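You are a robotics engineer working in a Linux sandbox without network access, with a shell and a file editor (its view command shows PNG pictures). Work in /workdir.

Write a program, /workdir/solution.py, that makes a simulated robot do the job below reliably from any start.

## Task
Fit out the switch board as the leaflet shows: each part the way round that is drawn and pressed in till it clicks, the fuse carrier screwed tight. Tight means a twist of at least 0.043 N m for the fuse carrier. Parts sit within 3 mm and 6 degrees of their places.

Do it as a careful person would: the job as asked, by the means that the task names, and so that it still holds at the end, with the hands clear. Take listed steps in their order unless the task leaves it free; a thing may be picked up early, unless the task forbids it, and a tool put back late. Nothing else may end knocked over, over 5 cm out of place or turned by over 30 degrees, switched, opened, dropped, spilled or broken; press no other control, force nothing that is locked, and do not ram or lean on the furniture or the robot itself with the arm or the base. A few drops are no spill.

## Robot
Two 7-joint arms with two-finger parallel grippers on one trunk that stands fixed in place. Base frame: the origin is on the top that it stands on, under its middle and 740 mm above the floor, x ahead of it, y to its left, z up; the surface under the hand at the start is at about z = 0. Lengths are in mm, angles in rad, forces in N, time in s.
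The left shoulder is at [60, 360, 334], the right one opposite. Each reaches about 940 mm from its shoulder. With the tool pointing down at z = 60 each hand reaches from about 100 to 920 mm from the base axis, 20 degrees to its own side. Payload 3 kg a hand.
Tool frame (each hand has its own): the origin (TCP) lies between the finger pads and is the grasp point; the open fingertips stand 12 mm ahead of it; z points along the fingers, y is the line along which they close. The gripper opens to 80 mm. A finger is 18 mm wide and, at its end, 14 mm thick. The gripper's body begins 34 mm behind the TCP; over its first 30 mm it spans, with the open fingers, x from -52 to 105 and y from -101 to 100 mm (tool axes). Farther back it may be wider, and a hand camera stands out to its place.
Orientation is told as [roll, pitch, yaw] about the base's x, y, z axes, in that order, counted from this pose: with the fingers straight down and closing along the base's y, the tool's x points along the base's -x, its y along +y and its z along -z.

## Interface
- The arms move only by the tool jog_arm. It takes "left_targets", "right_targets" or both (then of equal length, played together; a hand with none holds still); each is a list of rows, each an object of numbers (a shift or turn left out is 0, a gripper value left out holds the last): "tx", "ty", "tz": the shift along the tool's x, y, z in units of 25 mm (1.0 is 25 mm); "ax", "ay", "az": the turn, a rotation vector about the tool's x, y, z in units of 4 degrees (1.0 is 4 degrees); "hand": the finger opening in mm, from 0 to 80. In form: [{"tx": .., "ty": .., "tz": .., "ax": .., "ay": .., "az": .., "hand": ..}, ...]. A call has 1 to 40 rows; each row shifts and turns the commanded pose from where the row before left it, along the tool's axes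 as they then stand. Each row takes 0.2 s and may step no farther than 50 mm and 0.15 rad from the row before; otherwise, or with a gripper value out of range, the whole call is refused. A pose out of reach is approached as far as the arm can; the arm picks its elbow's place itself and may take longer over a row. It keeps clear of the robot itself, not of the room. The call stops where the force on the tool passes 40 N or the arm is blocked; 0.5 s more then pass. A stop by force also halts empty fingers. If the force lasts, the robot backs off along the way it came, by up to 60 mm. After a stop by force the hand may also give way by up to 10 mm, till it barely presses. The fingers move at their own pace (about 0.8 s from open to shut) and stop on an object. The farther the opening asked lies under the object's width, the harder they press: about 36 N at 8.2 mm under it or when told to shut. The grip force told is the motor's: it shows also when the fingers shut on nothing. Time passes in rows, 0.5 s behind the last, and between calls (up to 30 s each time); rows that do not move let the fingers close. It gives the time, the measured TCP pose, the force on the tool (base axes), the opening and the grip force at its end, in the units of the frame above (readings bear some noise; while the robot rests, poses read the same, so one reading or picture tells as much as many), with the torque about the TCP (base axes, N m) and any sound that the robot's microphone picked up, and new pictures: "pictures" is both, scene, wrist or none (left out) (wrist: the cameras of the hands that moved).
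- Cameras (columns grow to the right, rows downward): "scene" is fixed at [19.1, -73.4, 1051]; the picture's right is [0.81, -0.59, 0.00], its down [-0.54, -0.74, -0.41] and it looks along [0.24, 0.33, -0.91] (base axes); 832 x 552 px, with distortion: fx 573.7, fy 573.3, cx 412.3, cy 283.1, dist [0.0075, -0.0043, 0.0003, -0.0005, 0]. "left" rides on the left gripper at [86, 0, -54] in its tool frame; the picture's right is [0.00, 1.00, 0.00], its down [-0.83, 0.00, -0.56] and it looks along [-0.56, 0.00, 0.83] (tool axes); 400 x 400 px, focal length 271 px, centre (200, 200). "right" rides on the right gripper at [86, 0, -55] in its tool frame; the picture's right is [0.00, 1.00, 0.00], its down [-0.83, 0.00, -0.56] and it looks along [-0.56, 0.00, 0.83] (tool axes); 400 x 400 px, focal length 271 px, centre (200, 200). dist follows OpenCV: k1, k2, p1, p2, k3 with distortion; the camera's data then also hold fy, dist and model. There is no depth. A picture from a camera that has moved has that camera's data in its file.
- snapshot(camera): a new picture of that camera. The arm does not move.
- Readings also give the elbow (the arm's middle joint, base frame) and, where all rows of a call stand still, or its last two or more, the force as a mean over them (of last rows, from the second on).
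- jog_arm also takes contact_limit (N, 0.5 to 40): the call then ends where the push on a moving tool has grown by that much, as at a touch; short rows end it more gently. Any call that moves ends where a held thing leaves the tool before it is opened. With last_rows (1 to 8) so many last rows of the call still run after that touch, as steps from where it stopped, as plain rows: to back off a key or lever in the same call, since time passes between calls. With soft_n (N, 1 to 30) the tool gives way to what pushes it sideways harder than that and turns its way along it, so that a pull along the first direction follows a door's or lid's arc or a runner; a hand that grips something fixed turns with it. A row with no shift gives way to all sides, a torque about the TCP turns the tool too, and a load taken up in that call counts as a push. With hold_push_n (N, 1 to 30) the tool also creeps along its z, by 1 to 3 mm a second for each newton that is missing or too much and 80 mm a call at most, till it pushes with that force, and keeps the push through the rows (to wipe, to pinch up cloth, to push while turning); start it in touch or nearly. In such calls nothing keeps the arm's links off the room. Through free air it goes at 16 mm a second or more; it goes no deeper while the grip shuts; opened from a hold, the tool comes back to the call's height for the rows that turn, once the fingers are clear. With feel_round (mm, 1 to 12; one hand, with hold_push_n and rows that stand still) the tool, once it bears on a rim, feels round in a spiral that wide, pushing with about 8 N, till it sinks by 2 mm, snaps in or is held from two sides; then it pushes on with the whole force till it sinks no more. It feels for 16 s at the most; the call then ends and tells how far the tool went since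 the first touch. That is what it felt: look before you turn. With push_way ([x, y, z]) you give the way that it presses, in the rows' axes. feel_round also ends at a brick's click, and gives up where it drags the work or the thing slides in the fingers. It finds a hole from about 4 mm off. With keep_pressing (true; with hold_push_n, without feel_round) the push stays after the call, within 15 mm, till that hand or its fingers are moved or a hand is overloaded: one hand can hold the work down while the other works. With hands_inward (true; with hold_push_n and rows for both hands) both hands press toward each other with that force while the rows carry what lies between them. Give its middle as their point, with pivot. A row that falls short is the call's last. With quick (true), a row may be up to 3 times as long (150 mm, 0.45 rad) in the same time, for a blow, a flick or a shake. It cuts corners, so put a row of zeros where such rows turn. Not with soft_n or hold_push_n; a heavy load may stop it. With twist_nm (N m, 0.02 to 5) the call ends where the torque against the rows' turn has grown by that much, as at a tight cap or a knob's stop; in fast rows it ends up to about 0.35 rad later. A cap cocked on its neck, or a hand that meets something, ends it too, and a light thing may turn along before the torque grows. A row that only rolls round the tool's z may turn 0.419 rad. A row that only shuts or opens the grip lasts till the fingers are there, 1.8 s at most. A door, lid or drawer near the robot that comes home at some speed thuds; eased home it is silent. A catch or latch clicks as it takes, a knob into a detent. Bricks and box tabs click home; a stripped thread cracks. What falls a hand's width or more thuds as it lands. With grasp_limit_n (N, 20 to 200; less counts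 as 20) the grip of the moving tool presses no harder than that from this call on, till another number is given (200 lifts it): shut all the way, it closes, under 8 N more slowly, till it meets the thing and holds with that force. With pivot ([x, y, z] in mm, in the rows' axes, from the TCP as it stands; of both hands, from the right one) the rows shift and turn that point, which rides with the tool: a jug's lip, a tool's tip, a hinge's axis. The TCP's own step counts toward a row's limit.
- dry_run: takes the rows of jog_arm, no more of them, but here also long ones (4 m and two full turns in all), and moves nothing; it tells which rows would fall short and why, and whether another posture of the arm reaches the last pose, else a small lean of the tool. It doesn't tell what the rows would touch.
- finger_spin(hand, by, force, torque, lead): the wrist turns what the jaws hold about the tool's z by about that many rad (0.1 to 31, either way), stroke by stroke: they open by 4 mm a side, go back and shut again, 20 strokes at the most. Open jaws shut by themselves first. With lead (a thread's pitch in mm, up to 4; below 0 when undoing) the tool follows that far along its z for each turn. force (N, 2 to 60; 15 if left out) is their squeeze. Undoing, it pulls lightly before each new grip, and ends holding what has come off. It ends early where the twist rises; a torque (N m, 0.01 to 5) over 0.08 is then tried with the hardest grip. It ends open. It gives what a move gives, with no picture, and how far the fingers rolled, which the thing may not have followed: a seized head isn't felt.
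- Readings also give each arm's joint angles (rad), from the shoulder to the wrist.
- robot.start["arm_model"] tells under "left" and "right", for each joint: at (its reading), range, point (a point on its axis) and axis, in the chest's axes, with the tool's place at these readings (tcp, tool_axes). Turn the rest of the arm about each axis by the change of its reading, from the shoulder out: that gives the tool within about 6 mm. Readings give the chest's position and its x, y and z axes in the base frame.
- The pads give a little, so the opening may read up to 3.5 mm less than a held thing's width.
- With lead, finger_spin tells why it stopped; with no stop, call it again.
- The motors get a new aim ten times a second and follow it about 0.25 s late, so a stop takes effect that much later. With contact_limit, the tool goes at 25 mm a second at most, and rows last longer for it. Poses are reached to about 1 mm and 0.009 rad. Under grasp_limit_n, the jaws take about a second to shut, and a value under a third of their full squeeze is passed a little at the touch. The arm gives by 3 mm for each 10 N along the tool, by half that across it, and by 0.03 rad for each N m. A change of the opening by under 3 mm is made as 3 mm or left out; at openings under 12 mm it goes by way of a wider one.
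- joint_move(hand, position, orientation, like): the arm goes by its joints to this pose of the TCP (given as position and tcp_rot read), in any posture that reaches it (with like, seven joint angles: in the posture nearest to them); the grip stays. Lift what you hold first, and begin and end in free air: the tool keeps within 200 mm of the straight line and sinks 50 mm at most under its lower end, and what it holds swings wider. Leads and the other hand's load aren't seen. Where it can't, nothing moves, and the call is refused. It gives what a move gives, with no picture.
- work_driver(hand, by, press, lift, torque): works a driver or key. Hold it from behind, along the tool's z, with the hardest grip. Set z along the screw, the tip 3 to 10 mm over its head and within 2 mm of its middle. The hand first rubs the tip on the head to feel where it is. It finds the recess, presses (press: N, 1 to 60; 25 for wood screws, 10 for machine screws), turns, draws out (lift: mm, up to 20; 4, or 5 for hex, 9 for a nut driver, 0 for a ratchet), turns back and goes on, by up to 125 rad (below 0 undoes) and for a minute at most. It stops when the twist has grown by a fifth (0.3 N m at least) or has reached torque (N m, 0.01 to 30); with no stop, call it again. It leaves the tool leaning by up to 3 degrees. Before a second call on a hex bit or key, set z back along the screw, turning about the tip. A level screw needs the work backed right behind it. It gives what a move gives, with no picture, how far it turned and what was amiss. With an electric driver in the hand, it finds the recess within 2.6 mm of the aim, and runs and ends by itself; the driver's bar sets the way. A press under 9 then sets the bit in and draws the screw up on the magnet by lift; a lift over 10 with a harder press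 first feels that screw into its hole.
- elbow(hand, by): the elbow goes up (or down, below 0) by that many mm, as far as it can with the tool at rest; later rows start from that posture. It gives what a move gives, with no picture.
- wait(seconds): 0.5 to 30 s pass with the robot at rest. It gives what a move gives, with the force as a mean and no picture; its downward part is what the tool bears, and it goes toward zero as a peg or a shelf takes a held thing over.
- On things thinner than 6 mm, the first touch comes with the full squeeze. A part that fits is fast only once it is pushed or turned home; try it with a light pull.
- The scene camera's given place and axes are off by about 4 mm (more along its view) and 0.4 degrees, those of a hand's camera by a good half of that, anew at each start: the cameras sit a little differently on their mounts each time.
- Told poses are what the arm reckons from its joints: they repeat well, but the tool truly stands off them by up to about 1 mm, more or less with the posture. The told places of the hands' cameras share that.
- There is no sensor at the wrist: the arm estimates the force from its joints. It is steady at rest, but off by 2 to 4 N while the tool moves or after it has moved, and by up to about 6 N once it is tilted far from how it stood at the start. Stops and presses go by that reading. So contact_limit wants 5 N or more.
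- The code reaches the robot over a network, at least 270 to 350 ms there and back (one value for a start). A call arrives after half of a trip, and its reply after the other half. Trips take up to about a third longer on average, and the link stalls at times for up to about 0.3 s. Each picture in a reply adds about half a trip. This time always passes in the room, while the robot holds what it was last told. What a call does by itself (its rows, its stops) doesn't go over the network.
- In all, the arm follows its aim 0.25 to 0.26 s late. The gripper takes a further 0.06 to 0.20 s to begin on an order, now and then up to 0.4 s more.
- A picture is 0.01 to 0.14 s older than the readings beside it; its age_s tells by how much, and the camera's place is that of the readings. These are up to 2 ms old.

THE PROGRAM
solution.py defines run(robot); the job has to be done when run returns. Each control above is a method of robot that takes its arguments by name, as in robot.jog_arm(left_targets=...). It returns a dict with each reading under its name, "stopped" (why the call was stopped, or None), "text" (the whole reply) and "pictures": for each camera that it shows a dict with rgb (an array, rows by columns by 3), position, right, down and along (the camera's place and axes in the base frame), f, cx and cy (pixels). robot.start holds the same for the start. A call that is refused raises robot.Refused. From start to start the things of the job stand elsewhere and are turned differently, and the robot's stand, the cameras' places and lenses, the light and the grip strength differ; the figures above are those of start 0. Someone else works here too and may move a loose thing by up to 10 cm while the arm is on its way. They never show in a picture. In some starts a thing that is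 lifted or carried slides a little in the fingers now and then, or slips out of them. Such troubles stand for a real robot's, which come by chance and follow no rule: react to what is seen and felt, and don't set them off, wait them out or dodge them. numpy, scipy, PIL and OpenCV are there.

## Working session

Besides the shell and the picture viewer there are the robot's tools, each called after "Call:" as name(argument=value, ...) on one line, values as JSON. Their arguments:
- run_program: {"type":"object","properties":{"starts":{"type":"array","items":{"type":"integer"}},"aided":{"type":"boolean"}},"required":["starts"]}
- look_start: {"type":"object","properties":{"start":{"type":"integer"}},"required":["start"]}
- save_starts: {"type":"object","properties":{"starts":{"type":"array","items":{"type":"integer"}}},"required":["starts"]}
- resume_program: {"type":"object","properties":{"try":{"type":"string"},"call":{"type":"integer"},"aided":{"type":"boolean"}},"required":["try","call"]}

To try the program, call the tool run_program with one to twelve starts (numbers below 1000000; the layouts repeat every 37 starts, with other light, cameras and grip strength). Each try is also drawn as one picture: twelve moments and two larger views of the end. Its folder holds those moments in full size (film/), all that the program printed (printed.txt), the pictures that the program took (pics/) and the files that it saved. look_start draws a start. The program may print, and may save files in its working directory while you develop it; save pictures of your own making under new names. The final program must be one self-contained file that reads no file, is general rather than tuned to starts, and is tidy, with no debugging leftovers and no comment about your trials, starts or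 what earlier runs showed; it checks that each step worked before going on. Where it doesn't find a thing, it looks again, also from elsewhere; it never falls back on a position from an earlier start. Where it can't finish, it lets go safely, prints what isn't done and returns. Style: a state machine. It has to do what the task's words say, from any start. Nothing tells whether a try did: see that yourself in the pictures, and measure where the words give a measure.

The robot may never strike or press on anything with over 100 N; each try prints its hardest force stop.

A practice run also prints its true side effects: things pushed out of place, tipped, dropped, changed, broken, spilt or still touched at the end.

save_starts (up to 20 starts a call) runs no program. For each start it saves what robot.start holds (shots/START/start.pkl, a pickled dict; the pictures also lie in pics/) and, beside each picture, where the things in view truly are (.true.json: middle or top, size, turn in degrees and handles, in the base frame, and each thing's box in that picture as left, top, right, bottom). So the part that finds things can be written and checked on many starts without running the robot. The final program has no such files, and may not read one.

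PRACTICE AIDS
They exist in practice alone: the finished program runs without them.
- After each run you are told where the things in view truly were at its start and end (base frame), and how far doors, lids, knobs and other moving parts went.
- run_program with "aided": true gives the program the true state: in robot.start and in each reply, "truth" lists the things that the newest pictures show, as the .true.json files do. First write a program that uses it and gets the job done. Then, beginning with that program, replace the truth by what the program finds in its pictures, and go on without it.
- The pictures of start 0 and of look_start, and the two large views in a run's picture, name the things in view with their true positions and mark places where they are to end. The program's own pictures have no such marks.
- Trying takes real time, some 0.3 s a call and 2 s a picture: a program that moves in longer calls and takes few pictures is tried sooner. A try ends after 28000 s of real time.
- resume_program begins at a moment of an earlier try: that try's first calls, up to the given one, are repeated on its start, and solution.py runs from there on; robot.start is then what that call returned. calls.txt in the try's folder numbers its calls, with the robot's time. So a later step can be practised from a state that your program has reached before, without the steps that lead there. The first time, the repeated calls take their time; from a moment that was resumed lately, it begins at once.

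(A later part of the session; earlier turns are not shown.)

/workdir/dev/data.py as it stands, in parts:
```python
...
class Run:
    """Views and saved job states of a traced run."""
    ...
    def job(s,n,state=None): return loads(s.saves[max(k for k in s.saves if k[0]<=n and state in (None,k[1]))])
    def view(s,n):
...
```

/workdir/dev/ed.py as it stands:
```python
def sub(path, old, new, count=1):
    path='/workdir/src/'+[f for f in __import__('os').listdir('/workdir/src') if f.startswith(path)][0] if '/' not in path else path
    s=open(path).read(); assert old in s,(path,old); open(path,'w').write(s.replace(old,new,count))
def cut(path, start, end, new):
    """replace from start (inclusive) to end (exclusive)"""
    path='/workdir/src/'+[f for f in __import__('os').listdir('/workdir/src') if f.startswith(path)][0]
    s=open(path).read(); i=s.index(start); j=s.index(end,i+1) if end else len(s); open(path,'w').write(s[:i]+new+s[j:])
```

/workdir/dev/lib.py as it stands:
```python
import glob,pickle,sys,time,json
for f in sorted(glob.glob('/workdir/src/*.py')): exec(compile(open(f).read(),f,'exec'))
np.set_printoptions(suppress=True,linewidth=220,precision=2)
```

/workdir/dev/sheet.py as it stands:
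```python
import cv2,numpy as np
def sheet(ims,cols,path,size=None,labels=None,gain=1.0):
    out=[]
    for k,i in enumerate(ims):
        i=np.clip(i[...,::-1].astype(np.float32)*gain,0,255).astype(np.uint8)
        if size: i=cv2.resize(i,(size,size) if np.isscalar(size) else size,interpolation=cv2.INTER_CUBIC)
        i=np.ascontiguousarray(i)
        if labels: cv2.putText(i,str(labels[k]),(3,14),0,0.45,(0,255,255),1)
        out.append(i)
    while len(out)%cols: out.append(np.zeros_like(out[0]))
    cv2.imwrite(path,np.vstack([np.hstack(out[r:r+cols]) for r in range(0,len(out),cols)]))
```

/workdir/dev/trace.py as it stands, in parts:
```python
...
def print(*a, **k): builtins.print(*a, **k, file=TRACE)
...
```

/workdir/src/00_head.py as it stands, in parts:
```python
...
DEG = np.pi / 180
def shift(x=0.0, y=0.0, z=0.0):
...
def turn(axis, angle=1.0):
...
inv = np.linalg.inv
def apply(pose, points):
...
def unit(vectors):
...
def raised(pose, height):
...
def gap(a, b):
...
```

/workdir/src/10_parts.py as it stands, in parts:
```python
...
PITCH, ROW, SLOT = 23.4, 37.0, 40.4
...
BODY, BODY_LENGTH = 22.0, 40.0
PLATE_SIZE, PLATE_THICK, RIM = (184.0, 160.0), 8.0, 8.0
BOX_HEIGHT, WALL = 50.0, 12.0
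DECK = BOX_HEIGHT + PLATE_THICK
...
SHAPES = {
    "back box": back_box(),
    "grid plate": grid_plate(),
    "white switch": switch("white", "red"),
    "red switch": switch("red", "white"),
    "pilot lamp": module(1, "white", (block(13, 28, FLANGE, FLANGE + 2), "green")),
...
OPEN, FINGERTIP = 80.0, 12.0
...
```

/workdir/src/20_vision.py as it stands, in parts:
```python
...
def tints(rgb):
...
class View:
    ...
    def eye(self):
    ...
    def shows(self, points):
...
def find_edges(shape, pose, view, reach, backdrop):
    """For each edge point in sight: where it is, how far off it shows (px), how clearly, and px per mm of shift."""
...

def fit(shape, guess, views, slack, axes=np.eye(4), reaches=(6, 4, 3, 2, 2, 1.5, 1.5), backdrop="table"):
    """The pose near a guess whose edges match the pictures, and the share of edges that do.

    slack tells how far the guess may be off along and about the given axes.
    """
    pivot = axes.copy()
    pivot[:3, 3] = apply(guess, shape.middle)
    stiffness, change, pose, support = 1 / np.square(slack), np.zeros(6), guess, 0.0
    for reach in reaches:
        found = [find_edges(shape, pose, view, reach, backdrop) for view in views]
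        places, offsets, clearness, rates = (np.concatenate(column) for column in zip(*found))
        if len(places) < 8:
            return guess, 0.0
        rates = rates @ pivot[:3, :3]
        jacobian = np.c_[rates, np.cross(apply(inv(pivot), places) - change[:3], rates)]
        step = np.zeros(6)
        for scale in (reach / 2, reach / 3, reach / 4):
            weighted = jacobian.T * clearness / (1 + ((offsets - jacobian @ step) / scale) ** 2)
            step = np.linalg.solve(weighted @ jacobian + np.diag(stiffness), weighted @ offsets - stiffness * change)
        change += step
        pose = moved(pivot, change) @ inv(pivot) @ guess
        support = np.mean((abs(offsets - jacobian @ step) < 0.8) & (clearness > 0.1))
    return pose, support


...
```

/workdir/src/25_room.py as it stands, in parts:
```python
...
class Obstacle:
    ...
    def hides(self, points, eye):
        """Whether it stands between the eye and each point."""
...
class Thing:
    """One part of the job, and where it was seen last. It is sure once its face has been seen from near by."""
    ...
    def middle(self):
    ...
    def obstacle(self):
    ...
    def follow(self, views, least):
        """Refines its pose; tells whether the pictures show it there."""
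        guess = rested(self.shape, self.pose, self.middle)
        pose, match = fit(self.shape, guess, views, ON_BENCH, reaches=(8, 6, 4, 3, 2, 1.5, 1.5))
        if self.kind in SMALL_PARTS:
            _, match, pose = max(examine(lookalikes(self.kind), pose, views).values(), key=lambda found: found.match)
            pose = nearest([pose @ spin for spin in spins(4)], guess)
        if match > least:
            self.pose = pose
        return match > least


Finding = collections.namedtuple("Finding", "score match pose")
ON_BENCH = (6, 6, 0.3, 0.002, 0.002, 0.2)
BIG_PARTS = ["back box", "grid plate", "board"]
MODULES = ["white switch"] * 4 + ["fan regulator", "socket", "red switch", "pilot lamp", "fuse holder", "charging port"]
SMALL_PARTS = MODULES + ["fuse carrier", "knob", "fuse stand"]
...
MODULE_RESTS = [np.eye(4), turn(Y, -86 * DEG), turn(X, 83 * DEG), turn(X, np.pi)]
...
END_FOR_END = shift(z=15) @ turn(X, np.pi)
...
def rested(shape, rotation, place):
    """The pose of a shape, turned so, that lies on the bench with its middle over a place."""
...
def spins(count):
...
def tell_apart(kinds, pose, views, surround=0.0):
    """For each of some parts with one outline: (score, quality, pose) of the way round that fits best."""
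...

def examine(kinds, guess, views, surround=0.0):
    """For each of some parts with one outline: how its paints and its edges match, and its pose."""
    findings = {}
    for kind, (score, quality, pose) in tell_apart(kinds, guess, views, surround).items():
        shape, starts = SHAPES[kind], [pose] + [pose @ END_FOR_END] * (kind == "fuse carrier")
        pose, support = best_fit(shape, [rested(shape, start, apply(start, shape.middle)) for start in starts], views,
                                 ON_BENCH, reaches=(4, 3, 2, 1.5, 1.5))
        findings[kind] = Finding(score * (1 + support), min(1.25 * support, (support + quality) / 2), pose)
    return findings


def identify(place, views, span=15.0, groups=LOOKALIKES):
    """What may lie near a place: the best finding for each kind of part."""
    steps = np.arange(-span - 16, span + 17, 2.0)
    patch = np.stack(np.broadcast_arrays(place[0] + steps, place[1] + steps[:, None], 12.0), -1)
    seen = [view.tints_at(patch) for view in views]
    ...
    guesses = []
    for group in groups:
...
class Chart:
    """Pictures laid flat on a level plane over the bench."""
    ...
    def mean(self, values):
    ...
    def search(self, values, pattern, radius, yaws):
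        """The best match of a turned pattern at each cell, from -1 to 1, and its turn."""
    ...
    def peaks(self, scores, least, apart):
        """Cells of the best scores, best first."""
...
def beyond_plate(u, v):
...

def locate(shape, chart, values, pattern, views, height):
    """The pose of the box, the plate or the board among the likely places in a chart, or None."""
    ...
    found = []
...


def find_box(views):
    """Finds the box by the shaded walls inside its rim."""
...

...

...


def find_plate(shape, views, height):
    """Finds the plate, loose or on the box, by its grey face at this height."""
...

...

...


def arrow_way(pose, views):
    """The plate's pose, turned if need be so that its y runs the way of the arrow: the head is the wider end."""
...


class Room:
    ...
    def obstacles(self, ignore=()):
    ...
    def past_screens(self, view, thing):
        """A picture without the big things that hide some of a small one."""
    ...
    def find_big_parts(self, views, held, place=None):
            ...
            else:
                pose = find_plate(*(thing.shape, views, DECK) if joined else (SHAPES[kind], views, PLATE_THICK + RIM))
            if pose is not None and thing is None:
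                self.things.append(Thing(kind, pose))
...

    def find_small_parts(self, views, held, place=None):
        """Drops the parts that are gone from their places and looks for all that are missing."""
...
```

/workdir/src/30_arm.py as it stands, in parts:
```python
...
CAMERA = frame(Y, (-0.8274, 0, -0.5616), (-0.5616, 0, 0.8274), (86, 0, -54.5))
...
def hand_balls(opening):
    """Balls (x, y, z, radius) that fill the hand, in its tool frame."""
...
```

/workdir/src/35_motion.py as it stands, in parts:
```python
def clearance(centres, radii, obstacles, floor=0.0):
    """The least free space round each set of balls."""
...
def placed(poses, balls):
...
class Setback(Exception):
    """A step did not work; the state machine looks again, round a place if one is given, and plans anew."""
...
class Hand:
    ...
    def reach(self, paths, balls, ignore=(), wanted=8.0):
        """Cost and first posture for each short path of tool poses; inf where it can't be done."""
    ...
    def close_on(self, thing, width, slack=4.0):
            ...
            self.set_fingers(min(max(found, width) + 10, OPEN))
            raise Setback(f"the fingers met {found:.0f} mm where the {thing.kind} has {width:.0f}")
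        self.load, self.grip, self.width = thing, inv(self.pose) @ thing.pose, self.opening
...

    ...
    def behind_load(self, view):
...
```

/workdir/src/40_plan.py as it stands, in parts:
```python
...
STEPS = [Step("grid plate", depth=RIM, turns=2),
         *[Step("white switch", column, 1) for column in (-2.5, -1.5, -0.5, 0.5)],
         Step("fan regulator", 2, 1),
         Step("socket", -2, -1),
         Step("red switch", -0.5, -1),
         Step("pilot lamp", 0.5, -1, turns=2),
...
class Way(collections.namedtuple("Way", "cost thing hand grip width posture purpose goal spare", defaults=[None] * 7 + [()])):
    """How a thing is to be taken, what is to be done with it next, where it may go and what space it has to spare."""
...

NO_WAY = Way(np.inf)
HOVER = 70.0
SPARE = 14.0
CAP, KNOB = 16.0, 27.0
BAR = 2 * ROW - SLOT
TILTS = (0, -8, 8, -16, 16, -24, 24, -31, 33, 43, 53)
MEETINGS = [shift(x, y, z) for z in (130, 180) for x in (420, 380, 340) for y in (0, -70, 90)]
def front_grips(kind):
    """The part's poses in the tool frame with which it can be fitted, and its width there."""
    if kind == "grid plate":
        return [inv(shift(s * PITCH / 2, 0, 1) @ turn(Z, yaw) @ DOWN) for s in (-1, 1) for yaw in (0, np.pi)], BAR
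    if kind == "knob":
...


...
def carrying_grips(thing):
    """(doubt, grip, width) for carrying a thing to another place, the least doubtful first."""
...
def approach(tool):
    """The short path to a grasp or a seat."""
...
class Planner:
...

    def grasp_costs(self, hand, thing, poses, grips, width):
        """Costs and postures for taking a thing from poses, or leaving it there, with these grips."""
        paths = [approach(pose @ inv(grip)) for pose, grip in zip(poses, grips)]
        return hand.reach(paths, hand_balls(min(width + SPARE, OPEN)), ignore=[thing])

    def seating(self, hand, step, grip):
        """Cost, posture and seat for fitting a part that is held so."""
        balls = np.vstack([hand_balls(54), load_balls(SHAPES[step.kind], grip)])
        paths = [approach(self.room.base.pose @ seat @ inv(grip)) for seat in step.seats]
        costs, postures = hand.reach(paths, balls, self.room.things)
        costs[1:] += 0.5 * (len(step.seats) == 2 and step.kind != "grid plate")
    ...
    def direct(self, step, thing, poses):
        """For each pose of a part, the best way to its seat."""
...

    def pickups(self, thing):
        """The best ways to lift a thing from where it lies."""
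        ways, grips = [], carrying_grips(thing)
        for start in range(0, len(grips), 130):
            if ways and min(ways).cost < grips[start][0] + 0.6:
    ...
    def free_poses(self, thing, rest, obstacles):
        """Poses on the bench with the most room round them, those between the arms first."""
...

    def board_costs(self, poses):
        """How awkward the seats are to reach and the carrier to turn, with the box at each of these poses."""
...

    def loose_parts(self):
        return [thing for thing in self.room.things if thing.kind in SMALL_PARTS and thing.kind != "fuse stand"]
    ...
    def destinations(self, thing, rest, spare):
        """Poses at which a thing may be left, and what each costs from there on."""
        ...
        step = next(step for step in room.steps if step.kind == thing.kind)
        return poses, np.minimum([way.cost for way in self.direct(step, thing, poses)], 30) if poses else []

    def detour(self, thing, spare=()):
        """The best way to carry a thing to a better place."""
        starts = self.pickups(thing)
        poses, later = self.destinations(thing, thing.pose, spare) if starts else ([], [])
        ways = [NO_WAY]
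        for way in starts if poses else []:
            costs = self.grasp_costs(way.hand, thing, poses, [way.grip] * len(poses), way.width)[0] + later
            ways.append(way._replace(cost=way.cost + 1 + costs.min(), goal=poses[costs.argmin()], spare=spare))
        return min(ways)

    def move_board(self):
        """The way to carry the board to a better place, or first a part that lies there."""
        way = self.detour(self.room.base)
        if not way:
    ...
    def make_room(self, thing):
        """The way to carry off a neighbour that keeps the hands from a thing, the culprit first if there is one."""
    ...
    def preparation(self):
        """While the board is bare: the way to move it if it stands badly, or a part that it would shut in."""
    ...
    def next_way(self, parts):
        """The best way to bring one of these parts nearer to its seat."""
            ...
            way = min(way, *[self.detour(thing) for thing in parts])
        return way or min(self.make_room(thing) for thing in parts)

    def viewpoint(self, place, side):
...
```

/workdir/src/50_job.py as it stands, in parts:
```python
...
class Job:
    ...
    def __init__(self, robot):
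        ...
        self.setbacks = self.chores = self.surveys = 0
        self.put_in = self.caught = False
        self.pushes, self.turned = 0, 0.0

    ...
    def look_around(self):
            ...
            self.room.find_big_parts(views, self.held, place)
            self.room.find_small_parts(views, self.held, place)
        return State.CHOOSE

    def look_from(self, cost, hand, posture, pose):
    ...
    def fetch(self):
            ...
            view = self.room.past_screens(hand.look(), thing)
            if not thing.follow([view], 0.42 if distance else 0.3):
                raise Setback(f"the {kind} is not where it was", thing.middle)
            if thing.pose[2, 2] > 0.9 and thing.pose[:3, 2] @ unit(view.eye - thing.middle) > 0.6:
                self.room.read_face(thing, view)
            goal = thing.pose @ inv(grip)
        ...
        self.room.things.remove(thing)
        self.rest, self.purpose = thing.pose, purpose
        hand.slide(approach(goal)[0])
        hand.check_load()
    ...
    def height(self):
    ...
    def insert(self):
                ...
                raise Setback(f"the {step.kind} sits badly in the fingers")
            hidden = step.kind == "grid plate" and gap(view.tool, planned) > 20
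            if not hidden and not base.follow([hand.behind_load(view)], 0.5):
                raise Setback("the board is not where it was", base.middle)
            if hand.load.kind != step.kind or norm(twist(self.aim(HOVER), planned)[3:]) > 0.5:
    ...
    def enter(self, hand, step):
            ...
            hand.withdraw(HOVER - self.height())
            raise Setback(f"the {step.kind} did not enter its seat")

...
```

```bash
cd /workdir && cat > /tmp/p.py <<'E'
import sys; sys.path.insert(0,'dev')
from ed import *
# C: carrier end for end by weight of evidence
cut('25','def examine(','def identify(','''def examine(kinds, guess, views, surround=0.0):
    """For each of some parts with one outline: how its paints and its edges match, and its pose."""
    findings = {}
    for kind, (score, quality, pose) in tell_apart(kinds, guess, views, surround).items():
        shape, starts = SHAPES[kind], [pose] + [pose @ END_FOR_END] * (kind == "fuse carrier")
        fits = [fit(shape, rested(shape, start, apply(start, shape.middle)), views, ON_BENCH, reaches=(4, 3, 2, 1.5, 1.5))
                for start in starts]
        pose, support = max(fits, key=lambda result: (result[1] - 0.4) * edges_in_sight(shape, result[0], views))
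        findings[kind] = Finding(score * (1 + support), min(1.25 * support, (support + quality) / 2), pose)
    return findings


''')
sub('20','def fit(shape, guess, views','''def edges_in_sight(shape, pose, views):
    return sum(len(find_edges(shape, pose, view, 1.5, "table")[0]) for view in views)


def fit(shape, guess, views''')
# plate on the box
sub('25','''        guess = rested(self.shape, self.pose, self.middle)
        pose, match = fit(self.shape, guess, views, ON_BENCH, reaches=(8, 6, 4, 3, 2, 1.5, 1.5))
''','''        perched = self.middle[2] > 25 and self.kind == "grid plate"
        guess = self.pose if perched else rested(self.shape, self.pose, self.middle)
        pose, match = fit(self.shape, guess, views, PERCHED if perched else ON_BENCH, reaches=(8, 6, 4, 3, 2, 1.5, 1.5))
''')
sub('25','ON_BENCH = (6, 6, 0.3, 0.002, 0.002, 0.2)\n','ON_BENCH, PERCHED = (6, 6, 0.3, 0.002, 0.002, 0.2), (6, 6, 6, 0.1, 0.1, 0.2)\n')
cut('25','def locate(','def find_box','''def locate(shape, chart, values, pattern, views, height, tilts=(np.eye(4),), slack=ON_BENCH):
    """The pose of the box, the plate or the board among the likely places in a chart, or None."""
    scores, yaws = chart.search(values, pattern, 135, np.arange(0, 180, 3) * DEG)
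    found = []
    for cell in itertools.islice(chart.peaks(scores, 0.1, 15), 4):
        guess = shift(*chart.points[cell][:2], height) @ turn(Z, yaws[cell])
        near = [view for view in views if view.shows(apply(guess, shape.corners)).mean() > 0.2]
        if near:
            found += [fit(shape, guess @ tilt @ half, near, slack) for tilt in tilts for half in spins(2)]
    pose, support = max(found, key=lambda result: result[1], default=(None, 0))
    return pose if support > 0.43 else None


''')
cut('25','def find_plate(','def arrow_way','''def find_plate(shape, views, height, **options):
    """Finds the plate, loose or fitted, by its grey face at this height."""
    chart, top = Chart(views, height), DECK * (shape is not SHAPES["grid plate"])

    def face(u, v):
        beyond = beyond_plate(u, v)
        slots = (abs(abs(v) - ROW) < BODY_LENGTH / 2) & (abs(u) < 3 * PITCH)
        return np.where(beyond < 0, ~slots, -1.0 * (beyond < 10))

    grey = (chart.tints[..., 0] > -0.1) & (chart.tints[..., 1] - chart.tints[..., 2] < -0.28)
    pose = locate(shape, chart, chart.mean(2.0 * grey - 1), face, views, height - top, **options)
    return None if pose is None else arrow_way(raised(pose, top), views) @ shift(z=-top)


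def find_loose_plate(views):
    """Finds the plate on the bench, or else lying or leaning on the box."""
    shape, thick = SHAPES["grid plate"], PLATE_THICK + RIM
    tilts = [turn(X, a * DEG) @ turn(Y, b * DEG) for a in (-14, 0, 14) for b in (-14, 0, 14)]
    searches = itertools.chain([find_plate(shape, views, thick)], (
        find_plate(shape, views, thick + lift, tilts=tilts, slack=PERCHED) for lift in (BOX_HEIGHT, 38, 26)))
    return next((pose for pose in searches if pose is not None), None)


''')
sub('25','''                pose = find_plate(*(thing.shape, views, DECK) if joined else (SHAPES[kind], views, PLATE_THICK + RIM))
''','''                pose = find_plate(thing.shape, views, DECK) if joined else find_loose_plate(views)
''')
# planner
sub('40','shift(s * PITCH / 2, 0, 1) @ turn','shift(s * PITCH / 2, 0, -1.5) @ turn')
sub('40','TILTS = (0, -8, 8, -16, 16, -24, 24, -31, 33, 43, 53)','TILTS = (0, -8, 8, -16, 16, -24, 24, -31, 33, -40, 43, 53)')
cut('40','    def grasp_costs(','    def seating(','''    def grasp_costs(self, hand, thing, poses, grips, width):
        """Costs and postures for taking a thing from poses, or leaving it there; more where the camera can't see it."""
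        paths = np.reshape([approach(pose @ inv(grip)) for pose, grip in zip(poses, grips)], (-1, 3, 4, 4))
        costs, postures = hand.reach(paths, hand_balls(min(width + SPARE, OPEN)), ignore=[thing])
        if thing.kind in SMALL_PARTS and len(paths):
            middles = np.array([apply(pose, thing.shape.middle) for pose in poses])
            costs += 0.7 * self.room.base.obstacle().hides(middles[:, None], (paths[:, :2] @ CAMERA)[..., :3, 3]).sum(1)
        return costs, postures

''')
sub('40','''    def pickups(self, thing):
        """The best ways to lift a thing from where it lies."""
        ways, grips = [], carrying_grips(thing)
''','''    def pickups(self, thing, rest=None):
        """The best ways to lift a thing from where it lies, if asked so that it can be laid down another way."""
        ways, grips, balls = [], carrying_grips(thing), hand_balls(OPEN)
        if rest is not None:
            tools = rested(thing.shape, rest, (0, 0)) @ inv([grip for _, grip, _ in grips])
            grips = list(itertools.compress(grips, clearance(placed(tools, balls), balls[:, 3], []) > 0))
''')
cut('40','    def detour(self','    def move_board','''    def detour(self, thing, spare=()):
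        """The best way to carry a thing to a better place; one that stands on its face is laid on its side."""
        ways = [NO_WAY]
        side = turn(Y, -np.pi / 2) if thing.kind == "fuse carrier" else MODULE_RESTS[1]
        for rest in [None] if thing.pose[2, 2] > -0.5 else [side @ half for half in spins(2)]:
            starts = self.pickups(thing, rest)
            poses, later = self.destinations(thing, thing.pose if rest is None else rest, spare) if starts else ([], [])
            for way in starts if poses else []:
                costs = self.grasp_costs(way.hand, thing, poses, [way.grip] * len(poses), way.width)[0] + later
                ways.append(way._replace(cost=way.cost + 1 + costs.min(), goal=poses[costs.argmin()], spare=spare))
        return min(ways)

''')
cut('40','    def board_costs(','    def loose_parts','''    def plate_costs(self):
        """For each hand, how awkward it is to take the plate: where it lies, or where the other hand can put it."""
        plate = next((thing for thing in self.room.things if thing.kind == "grid plate"), None)
        if plate is None:
            return np.zeros(len(self.hands))
        grips = front_grips(plate.kind)[0]
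        poses = np.repeat([plate.pose, *self.free_poses(plate, plate.pose, self.room.obstacles([plate]))], len(grips), 0)
        costs = np.array([self.grasp_costs(hand, plate, poses, itertools.cycle(grips), BAR)[0] for hand in self.hands])
        costs = costs.reshape(len(self.hands), -1, len(grips)).min(2)
        return np.minimum(np.minimum(costs[:, 0], 1 + costs.max(0).min()), 8) / 2

    def board_costs(self, poses):
        """How awkward the seats are to reach and the carrier to turn, with the box at each of these poses."""
        poses = np.array(poses)
        balls, spin = hand_balls(CAP + 8), np.array(STEPS[-2].seats) @ inv(front_grips("fuse carrier")[0][0])
        free = clearance(placed(poses[:, None] @ spin, balls), balls[:, 3], self.room.leaflets).min(1)
        worst = np.where(free > 8, 0.0, np.inf)
        for step in self.room.steps:
            grips, left = front_grips(step.kind)[0][:4], np.isfinite(worst)
            paths = [approach(raised(pose, 5) @ step.seats[0] @ inv(grip)) for pose in poses[left] for grip in grips]
            costs = np.array([hand.reach(paths, hand_balls(54), self.room.things)[0] for hand in self.hands])
            if step.kind == "grid plate":
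                costs += self.plate_costs()[:, None]
            worst[left] = np.maximum(worst[left], costs.min(0).reshape(-1, len(grips)).min(1))
        return worst

''')
sub('40','''        return way or min(self.make_room(thing) for thing in parts)
''','''        return way if way.cost < DEAD_END else min(self.make_room(thing) for thing in parts) or way
''')
sub('40','self.direct(step, thing, poses)], 30)','self.direct(step, thing, poses)], DEAD_END)')
sub('40','NO_WAY = Way(np.inf)\n','NO_WAY = Way(np.inf)\nDEAD_END = 30.0\n')
# job
sub('50','self.put_in = self.caught = False\n        self.pushes','self.put_in = self.caught = self.looked = False\n        self.pushes')
sub('50','''            self.room.find_small_parts(views, self.held, place)
''','''            self.room.find_small_parts(views, self.held, place)
        self.looked = True
''')
sub('50','''            if not thing.follow([view], 0.42 if distance else 0.3):
''','''            hidden = thing.kind in SMALL_PARTS and view.shows(apply(thing.pose, thing.shape.bulk)).mean() < 0.3
            if not (hidden or thing.follow([view], 0.42 if distance else 0.3) or self.looked and not distance):
''')
sub('50','''            if thing.pose[2, 2] > 0.9 and thing.pose[:3, 2] @ unit(view.eye - thing.middle) > 0.6:
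''','''            if not hidden and thing.pose[2, 2] > 0.9 and thing.pose[:3, 2] @ unit(view.eye - thing.middle) > 0.6:
''')
sub('50','''        self.rest, self.purpose = thing.pose, purpose
''','''        self.rest, self.purpose, self.looked = thing.pose if self.way.goal is None else self.way.goal, purpose, False
''')
sub('50','''            hidden = step.kind == "grid plate" and gap(view.tool, planned) > 20
            if not hidden and not base.follow([hand.behind_load(view)], 0.5):
''','''            hidden = step.kind == "grid plate" and (self.looked or gap(view.tool, planned) > 20)
            if not (hidden or base.follow([hand.behind_load(view)], 0.5)):
''')
sub('50','''raise Setback(f"the {step.kind} did not enter its seat")''','''raise Setback(f"the {step.kind} did not enter its seat", None if self.room.done else self.room.base.middle)''')
sub('35','''where the {thing.kind} has {width:.0f}")''','''where the {thing.kind} has {width:.0f}", thing.middle)''')
E
python3 /tmp/p.py; cat dev/plan1.py | head -50
```

```text
exec(open('dev/lay.py').read())
def simulate(job,s):
    room=job.room; P=job.planner; out=[]; t0=time.time(); n=0
    while room.steps and n<30:
        step=room.steps[0]; parts=[t for t in room.things if t.kind==step.kind]
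        if parts:
            way=P.preparation() if room.done<2 else NO_WAY; tag='P' if way else ''
            way=way or P.next_way(parts); th=way.thing or parts[0]
            txt='%s%s%s%s %.1f'%(tag,'B'*bool(way.spare),th.kind.split()[-1][:4],tuple(th.middle[:2].round().astype(int).tolist()),way.cost)
            if way and way.purpose is State.SET_DOWN:
                room.things.remove(th)
                poses,later=P.destinations(th,th.pose,way.spare); c,_=P.grasp_costs(way.hand,th,poses,[way.grip]*len(poses),way.width)
                th.pose=poses[(c+later).argmin()]; n+=1; room.things.append(th)
                out.append(txt+('>%d,%d'%tuple(th.middle[:2]) if th is room.base else '')); continue
            room.things.remove(th)
            if way.cost>3.5: out.append(txt+'!!'*(not way))
        room.done+=1; room.base.kind='board'; room.base.shape=board(STEPS[:room.done])
    print(s,' '.join(out).replace(', ',','),'%.0fs'%(time.time()-t0),flush=True)
for s in sys.argv[1:]:
    if '_' in s:
        R=Run(s); job=R.job(min(k[0] for k in R.saves if k[1]=='CHOOSE'),'CHOOSE'); job.planner.site=None
    else: job=layout(int(s))
    simulate(job,s)
```

```bash
cd /workdir && (python3 dev/plan1.py 028_start50 028_start49 028_start48 0 1 2 3 4 5 6 7 8 9 10 > /tmp/pa.txt 2>&1 &) ; cat > /tmp/a.py <<'E'
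exec(open('dev/data.py').read())
import time
r=Run('028_start48')
for a,b in ((96,101),(102,125)):
    ns=[n for n in r.looks if a<=n<=b]; V=[r.view(n) for n in ns]
    t=time.time(); p=find_loose_plate(V); print(ns,None if p is None else (p[:3,3],Rotation.from_matrix(p[:3,:3]).as_euler('xyz')/DEG),time.time()-t)
    print([(t['centre'],t['yaw'],t['tilt']) for v in V for t in v.rec['truth'] if 'plate' in t['name']][:1])
j=r.job(101,'CHOOSE'); j.room.things.append(Thing('grid plate',p)); w=j.planner.preparation(); print(w[:1]); w=j.planner.next_way(j.room.things[-1:]); print(w.cost,w.hand.name,w.purpose)
r=Run('028_start49')
for n in (30,33,48):
    j=r.job(n,'FETCH'); th=j.way.thing; v=j.room.past_screens(r.view(n),th); print(th.middle, v.shows(apply(th.pose,th.shape.bulk)).mean(), th.follow([v],0.42), th.middle)
E
python3 /tmp/a.py; python3 dev/plan1.py 11 12 13 14 15 16 17 18 19 20 21 22 23 24 | cut -c1-330; cut -c1-330 /tmp/pa.txt
```

```text
[97, 99, 101] (array([286.76,  39.39,  65.36]), array([   0.07,   -0.03, -133.7 ])) 14.007052421569824
[([287.0, 40.0, 58.0], -134.0, 0)]
[103, 105, 107, 109, 112, 114, 116, 118, 120, 122, 125] (array([287.36,  39.28,  64.52]), array([   0.49,   -0.09, -133.77])) 19.550239324569702
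[([287.0, 40.0, 58.0], -134.0, 0)]
(inf,)
1.9643954666147252 right State.INSERT
[473.57 153.53   7.96] 0.71875 True [473.24 154.34   7.91]
[453.95 157.03   7.91] 0.71875 True [473.83 154.22   7.89]
[474.03 153.83   7.97] 0.75 True [473.02 154.38   7.91]
11 Pswit(117,-29) 3.4 Pcarr(85,37) 5.1 regu(474,-287) 1.7 swit(455,84) 2.5 hold(67,-189) 2.6 knob(65,208) 2.9 26s
12 Pcarr(474,154) 3.5 swit(245,-56) 1.5 swit(371,-294) 1.6 swit(183,94) 3.6 lamp(126,-12) 2.2 port(112,154) 2.1 26s
13 plat(423,430) 2.7 swit(172,253) 2.2 swit(100,-6) 2.9 regu(486,229) 1.9 sock(86,150) 2.5 hold(487,152) 2.1 carr(206,139) 1.8 knob(141,512) 4.0 25s
14 swit(448,-217) 1.7 swit(221,-76) 1.8 swit(439,78) 2.2 swit(305,-64) 2.7 regu(448,-84) 1.6 carr(224,193) 2.8 27s
15 Pbox(240,342) 1.9>340,-70 swit(137,80) 2.2 swit(415,84) 1.6 22s
16 Pswit(229,317) 4.2 plat(449,548) 1.6 swit(201,235) 2.2 swit(61,100) 3.8 hold(505,256) 2.4 knob(233,470) 3.0 30s
17 plat(422,544) 4.0 swit(115,50) 3.1 sock(493,303) 2.2 swit(483,130) 2.5 port(195,189) 2.1 carr(210,288) 4.2 18s
18 Pbox(354,451) 1.4>370,-20 swit(466,309) 1.5 swit(396,177) 1.6 regu(515,79) 1.6 swit(219,246) 1.7 lamp(250,82) 2.2 27s
19 Pbox(358,430) 1.4>330,-90 swit(158,255) 2.4 hold(179,417) 4.4 22s
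20 Pswit(484,120) 2.6 Pcarr(493,190) 2.6 swit(230,291) 2.7 regu(603,-175) 1.9 swit(218,67) 2.5 hold(70,64) 3.3 knob(184,388) 4.1 27s
21 swit(365,12) 1.4 swit(263,-20) 1.9 port(245,255) 2.5 15s
22 plat(365,428) 4.4 swit(519,-104) 2.3 swit(199,-218) 2.8 14s
23 swit(331,-51) 3.3 swit(110,32) 3.2 hold(226,132) 2.0 14s
24 swit(210,209) 2.5 carr(492,160) 4.3 13s
028_start50 Pbox(357,197) 2.7>349,110 swit(357,-95) 1.9 swit(171,252) 2.4 swit(437,1) 2.8 swit(98,-7) 3.3 regu(488,230) 1.7 sock(85,149) 2.5 hold(489,153) 2.1 carr(205,138) 3.1 knob(139,511) 3.7 47s
028_start49 Pcarr(474,154) 3.2 swit(245,-56) 1.8 swit(183,93) 3.3 lamp(126,-13) 2.1 port(113,154) 2.2 25s
028_start48 Pswit(118,-30) 3.0 Pcarr(85,35) 6.7 swit(456,83) 2.4 hold(67,-190) 2.7 knob(68,207) 2.9 29s
0 Pcarr(233,427) 4.8 plat(419,453) 4.4 regu(458,170) 1.7 swit(108,-40) 3.1 lamp(94,231) 3.6 18s
1 sock(339,51) 2.0 swit(480,-49) 1.5 port(112,27) 2.6 carr(219,250) 2.1 16s
2 swit(175,232) 2.7 swit(77,59) 3.1 regu(491,65) 2.0 sock(421,-59) 1.4 swit(269,-15) 2.6 carr(255,285) 2.0 19s
3 swit(209,83) 1.8 regu(411,-42) 1.9 sock(492,-25) 1.4 swit(307,-36) 2.1 port(501,215) 2.5 carr(280,253) 2.3 knob(192,341) 2.6 20s
4 Pswit(179,281) 3.7 PBbox(345,261) 1.8>500,-240 swit(405,-112) 1.6 hold(179,343) 3.4 knob(169,473) 3.3 36s
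5 Pbox(357,441) 1.4>330,-60 swit(458,255) 1.5 swit(299,109) 1.6 swit(152,77) 1.9 sock(571,83) 2.8 swit(198,297) 3.2 port(206,363) 2.6 knob(204,463) 3.1 34s
6 Pbox(413,530) 1.4>330,-100 regu(202,272) 2.0 swit(261,420) 2.5 hold(166,567) 2.8 port(199,496) 3.6 carr(156,692) 2.1 23s
7 swit(480,-246) 2.1 swit(217,-75) 2.5 swit(85,92) 3.4 swit(164,-272) 3.5 sock(443,57) 4.4 swit(101,-12) 3.7 carr(305,223) 2.1 knob(168,59) 3.5 35s
8 sock(494,156) 1.8 swit(129,-34) 2.8 hold(284,-41) 2.7 14s
9 Pbox(415,456) 2.0>310,-100 swit(232,373) 2.5 swit(187,432) 4.1 sock(285,305) 1.5 port(113,234) 2.9 24s
```

```bash
cd /workdir
python3 dev/mk.py && python3 -c "import ast;ast.parse(open('solution.py').read())"
```

```text
(no output)
```

Call:
run_program(starts=[48,49,50,51,52,53], aided=true)

```text
start 48: the program ran to its end; ended at 1370 s after 660 calls; force stops 0; side effects: none; picture: runs/029_start48/film.png
truly, at the start (base frame, mm): wooden back box middle [284.0, 92.0, 25.0], turned -105.0 degrees; grid plate middle [347.0, 318.0, 8.0], turned 173.0 degrees; white switch middle [117.0, -29.0, 11.0], turned -43.0 degrees; white switch middle [219.0, -80.0, 11.0], turned -61.0 degrees; white switch middle [267.0, -185.0, 11.0], turned -1.0 degrees; white switch middle [276.0, -265.0, 11.0], turned -108.0 degrees; fan regulator middle [474.0, -287.0, 22.0], turned 42.0 degrees; socket module middle [401.0, -83.0, 16.0], turned -54.0 degrees; red switch middle [455.0, 84.0, 11.0], turned -69.0 degrees; pilot lamp middle [173.0, -170.0, 11.0], turned 35.0 degrees; fuse holder middle [67.0, -189.0, 11.0], turned -110.0 degrees; charging port middle [313.0, -117.0, 11.0], turned -108.0 degrees; fuse carrier middle [85.0, 37.0, 8.0], turned 132.0 degrees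; regulator knob middle [65.0, 208.0, 8.0], turned -163.0 degrees; leaflet middle [592.0, 80.0, 133.0], turned -90.0 degrees; key chart middle [537.0, -560.0, 133.0], turned -90.0 degrees
truly, at the end (base frame, mm): wooden back box middle [284.0, 91.0, 25.0], turned -105.0 degrees; grid plate middle [284.0, 91.0, 50.0], turned 75.0 degrees; white switch middle [245.0, 90.0, 55.0], turned 75.0 degrees; white switch middle [239.0, 67.0, 55.0], turned 74.0 degrees; white switch middle [233.0, 44.0, 55.0], turned 75.0 degrees; white switch middle [252.0, 112.0, 55.0], turned 75.0 degrees; fan regulator middle [261.0, 146.0, 58.0], turned 75.0 degrees; socket module middle [307.0, 36.0, 52.0], turned 75.0 degrees; red switch middle [317.0, 70.0, 55.0], turned 75.0 degrees; pilot lamp middle [323.0, 93.0, 53.0], turned 74.0 degrees; fuse holder middle [330.0, 115.0, 52.0], turned 75.0 degrees; charging port middle [336.0, 138.0, 53.0], turned 75.0 degrees; fuse carrier middle [330.0, 115.0, 66.0], turned -139.0 degrees; regulator knob middle [261.0, 146.0, 77.0], turned -140.0 degrees; drive middle [332.0, 645.0, 58.0], turned -180.0 degrees; network card middle [279.0, 644.0, 36.0], turned 180.0 degrees
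END #660 1370s fitted 13 cpu 78

start 49: the program ran to its end; ended at 1486 s after 729 calls; force stops 0; side effects: none; picture: runs/029_start49/film.png
truly, at the start (base frame, mm): wooden back box middle [348.0, 87.0, 25.0], turned 87.0 degrees; grid plate middle [354.0, 303.0, 8.0], turned -86.0 degrees; white switch middle [245.0, -56.0, 11.0], turned 121.0 degrees; white switch middle [261.0, -178.0, 11.0], turned 44.0 degrees; white switch middle [183.0, 94.0, 11.0], turned 92.0 degrees; white switch middle [371.0, -294.0, 11.0], turned 61.0 degrees; fan regulator middle [431.0, -221.0, 22.0], turned 16.0 degrees; socket module middle [450.0, -134.0, 16.0], turned 78.0 degrees; red switch middle [162.0, -114.0, 11.0], turned -153.0 degrees; pilot lamp middle [126.0, -12.0, 11.0], turned -74.0 degrees; fuse holder middle [344.0, -139.0, 11.0], turned 115.0 degrees; charging port middle [112.0, 154.0, 11.0], turned 99.0 degrees; fuse carrier middle [474.0, 154.0, 8.0], turned -11.0 degrees; regulator knob middle [210.0, 252.0, 8.0], turned -33.0 degrees; leaflet middle [592.0, 130.0, 133.0], turned -90.0 degrees; key chart middle [537.0, -510.0, 133.0], turned -90.0 degrees
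truly, at the end (base frame, mm): wooden back box middle [345.0, 86.0, 25.0], turned 88.0 degrees; grid plate middle [345.0, 86.0, 50.0], turned -92.0 degrees; white switch middle [384.0, 120.0, 55.0], turned -92.0 degrees; white switch middle [385.0, 143.0, 55.0], turned -92.0 degrees; white switch middle [382.0, 73.0, 54.0], turned -92.0 degrees; white switch middle [383.0, 96.0, 55.0], turned -92.0 degrees; fan regulator middle [380.0, 37.0, 58.0], turned -93.0 degrees; socket module middle [310.0, 135.0, 52.0], turned -92.0 degrees; red switch middle [309.0, 99.0, 55.0], turned -92.0 degrees; pilot lamp middle [308.0, 76.0, 54.0], turned 87.0 degrees; fuse holder middle [307.0, 52.0, 53.0], turned -92.0 degrees; charging port middle [306.0, 29.0, 53.0], turned 88.0 degrees; fuse carrier middle [307.0, 52.0, 67.0], turned -127.0 degrees; regulator knob middle [380.0, 37.0, 77.0], turned -84.0 degrees; drive middle [332.0, 595.0, 58.0], turned -180.0 degrees; key chart middle [537.0, -510.0, 133.0], turned -90.0 degrees
END #728 1486s fitted 13 cpu 158

start 50: the program ran to its end; ended at 1706 s after 817 calls; force stops 0; side effects: none; picture: runs/029_start50/film.png
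truly, at the start (base frame, mm): wooden back box middle [357.0, 197.0, 25.0], turned 90.0 degrees; grid plate middle [423.0, 430.0, 8.0], turned -93.0 degrees; white switch middle [436.0, 0.0, 11.0], turned 164.0 degrees; white switch middle [172.0, 253.0, 11.0], turned 135.0 degrees; white switch middle [357.0, -95.0, 11.0], turned 171.0 degrees; white switch middle [100.0, -6.0, 11.0], turned -157.0 degrees; fan regulator middle [486.0, 229.0, 22.0], turned -68.0 degrees; socket module middle [86.0, 150.0, 16.0], turned -139.0 degrees; red switch middle [250.0, 11.0, 11.0], turned -115.0 degrees; pilot lamp middle [555.0, -63.0, 11.0], turned -141.0 degrees; fuse holder middle [487.0, 152.0, 11.0], turned -72.0 degrees; charging port middle [198.0, -81.0, 11.0], turned -96.0 degrees; fuse carrier middle [206.0, 139.0, 8.0], turned -78.0 degrees; regulator knob middle [141.0, 512.0, 8.0], turned 121.0 degrees; drive middle [382.0, 695.0, 58.0], turned -180.0 degrees; fuse stand middle [263.0, 485.0, 12.0], turned -90.0 degrees
truly, at the end (base frame, mm): 
END #815 1706s fitted 9 cpu 178

start 51: the program ran to its end; ended at 1239 s after 608 calls; force stops 0; side effects: none; picture: runs/029_start51/film.png
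truly, at the start (base frame, mm): wooden back box middle [287.0, 70.0, 25.0], turned -180.0 degrees; grid plate middle [348.0, 280.0, 8.0], turned -97.0 degrees; white switch middle [439.0, 78.0, 11.0], turned 15.0 degrees; white switch middle [448.0, -217.0, 11.0], turned -39.0 degrees; white switch middle [221.0, -76.0, 11.0], turned 14.0 degrees; white switch middle [305.0, -64.0, 11.0], turned -25.0 degrees; fan regulator middle [448.0, -84.0, 22.0], turned 107.0 degrees; socket module middle [379.0, -97.0, 16.0], turned -84.0 degrees; red switch middle [234.0, -247.0, 11.0], turned -53.0 degrees; pilot lamp middle [94.0, -169.0, 11.0], turned 43.0 degrees; fuse holder middle [446.0, -281.0, 11.0], turned 77.0 degrees; charging port middle [295.0, -132.0, 11.0], turned 78.0 degrees; fuse carrier middle [224.0, 193.0, 8.0], turned 174.0 degrees; regulator knob middle [137.0, 145.0, 8.0], turned 11.0 degrees; leaflet middle [593.0, 101.0, 133.0], turned -89.0 degrees; key cap middle [306.0, -345.0, 7.0], turned -113.0 degrees
truly, at the end (base frame, mm): wooden back box middle [287.0, 70.0, 25.0], turned 180.0 degrees; grid plate middle [287.0, 70.0, 50.0], turned 180.0 degrees; white switch middle [299.0, 33.0, 55.0], turned -180.0 degrees; white switch middle [346.0, 33.0, 55.0], turned -180.0 degrees; white switch middle [322.0, 33.0, 55.0], turned -180.0 degrees; white switch middle [276.0, 33.0, 55.0], turned 180.0 degrees; fan regulator middle [240.0, 33.0, 58.0], turned 180.0 degrees; socket module middle [334.0, 107.0, 52.0], turned 180.0 degrees; red switch middle [299.0, 107.0, 55.0], turned -180.0 degrees; pilot lamp middle [276.0, 107.0, 54.0], turned 180.0 degrees; fuse holder middle [252.0, 107.0, 53.0], turned 180.0 degrees; charging port middle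 [229.0, 107.0, 53.0], turned 180.0 degrees; fuse carrier middle [252.0, 107.0, 66.0], turned -123.0 degrees; regulator knob middle [240.0, 33.0, 77.0], turned 130.0 degrees; drive middle [332.0, 645.0, 58.0], turned -180.0 degrees; network card middle [278.0, 644.0, 36.0], turned -180.0 degrees
END #608 1239s fitted 13 cpu 74

start 52: the program ran to its end; ended at 1768 s after 798 calls; force stops 0; side effects: none; picture: runs/029_start52/film.png
truly, at the start (base frame, mm): wooden back box middle [240.0, 342.0, 25.0], turned -92.0 degrees; grid plate middle [392.0, 567.0, 8.0], turned -83.0 degrees; white switch middle [412.0, 400.0, 11.0], turned 51.0 degrees; white switch middle [137.0, 80.0, 11.0], turned -58.0 degrees; white switch middle [517.0, 52.0, 11.0], turned -177.0 degrees; white switch middle [285.0, 97.0, 11.0], turned 152.0 degrees; fan regulator middle [487.0, 187.0, 22.0], turned 33.0 degrees; socket module middle [484.0, 287.0, 16.0], turned 162.0 degrees; red switch middle [415.0, 84.0, 11.0], turned -18.0 degrees; pilot lamp middle [253.0, 196.0, 11.0], turned 33.0 degrees; fuse holder middle [414.0, 216.0, 16.0], turned -128.0 degrees; charging port middle [182.0, 201.0, 11.0], turned 13.0 degrees; fuse carrier middle [169.0, 577.0, 8.0], turned -89.0 degrees; regulator knob middle [513.0, 418.0, 8.0], turned -122.0 degrees; key chart middle [587.0, -310.0, 133.0], turned -90.0 degrees; fuse stand middle [263.0, 585.0, 12.0], turned -90.0 degrees
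truly, at the end (base frame, mm): wooden back box middle [416.0, 23.0, 25.0], turned -92.0 degrees; grid plate middle [416.0, 23.0, 50.0], turned 88.0 degrees; white switch middle [378.0, -11.0, 55.0], turned 88.0 degrees; white switch middle [380.0, 36.0, 55.0], turned 88.0 degrees; white switch middle [379.0, 12.0, 55.0], turned 88.0 degrees; white switch middle [377.0, -34.0, 54.0], turned 88.0 degrees; fan regulator middle [381.0, 71.0, 58.0], turned 88.0 degrees; socket module middle [451.0, -26.0, 52.0], turned 88.0 degrees; red switch middle [453.0, 9.0, 55.0], turned 88.0 degrees; pilot lamp middle [454.0, 33.0, 54.0], turned -93.0 degrees; fuse holder middle [454.0, 56.0, 52.0], turned 88.0 degrees; charging port middle [456.0, 80.0, 53.0], turned -92.0 degrees; fuse carrier middle [454.0, 56.0, 66.0], turned -115.0 degrees; regulator knob middle [370.0, 64.0, 82.0], turned 48.0 degrees; fuse stand middle [263.0, 585.0, 12.0], turned -90.0 degrees; key chart middle [587.0, -310.0, 133.0], turned -90.0 degrees
END #798 1768s fitted 12 cpu 116

start 53: the program ran to its end; ended at 1021 s after 468 calls; force stops 0; side effects: none; picture: runs/029_start53/film.png
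truly, at the start (base frame, mm): wooden back box middle [378.0, 323.0, 25.0], turned -92.0 degrees; grid plate middle [450.0, 547.0, 8.0], turned -88.0 degrees; white switch middle [201.0, 235.0, 11.0], turned -111.0 degrees; white switch middle [345.0, 24.0, 11.0], turned 6.0 degrees; white switch middle [229.0, 317.0, 11.0], turned 7.0 degrees; white switch middle [61.0, 100.0, 11.0], turned -84.0 degrees; fan regulator middle [434.0, 143.0, 22.0], turned -93.0 degrees; socket module middle [333.0, 109.0, 16.0], turned -140.0 degrees; red switch middle [260.0, 74.0, 11.0], turned 21.0 degrees; pilot lamp middle [149.0, 87.0, 11.0], turned -85.0 degrees; fuse holder middle [505.0, 256.0, 11.0], turned 101.0 degrees; charging port middle [166.0, 155.0, 11.0], turned -26.0 degrees; fuse carrier middle [230.0, 646.0, 8.0], turned -8.0 degrees; fuse stand middle [263.0, 585.0, 12.0], turned -90.0 degrees; leaflet middle [648.0, 362.0, 133.0], turned -90.0 degrees; drive middle [382.0, 795.0, 58.0], turned -180.0 degrees
truly, at the end (base frame, mm): wooden back box middle [378.0, 322.0, 25.0], turned -92.0 degrees; grid plate middle [378.0, 322.0, 50.0], turned 88.0 degrees; white switch middle [341.0, 311.0, 55.0], turned 88.0 degrees; white switch middle [340.0, 288.0, 55.0], turned 89.0 degrees; white switch middle [339.0, 264.0, 54.0], turned 88.0 degrees; white switch middle [87.0, 117.0, 16.0], turned 105.0 degrees; fan regulator middle [340.0, -30.0, 22.0], turned -33.0 degrees; socket module middle [429.0, -111.0, 16.0], turned 129.0 degrees; red switch middle [420.0, 19.0, 11.0], turned 80.0 degrees; pilot lamp middle [440.0, 110.0, 11.0], turned 155.0 degrees; fuse holder middle [505.0, 256.0, 11.0], turned 101.0 degrees; charging port middle [349.0, 89.0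, 11.0], turned -116.0 degrees; fuse carrier middle [230.0, 646.0, 8.0], turned -8.0 degrees; regulator knob middle [234.0, 470.0, 8.0], turned -168.0 degrees; fuse stand middle [263.0, 585.0, 12.0], turned -90.0 degrees; key chart middle [587.0, -310.0, 133.0], turned -90.0 degrees
END #466 1021s fitted 4 cpu 154
```

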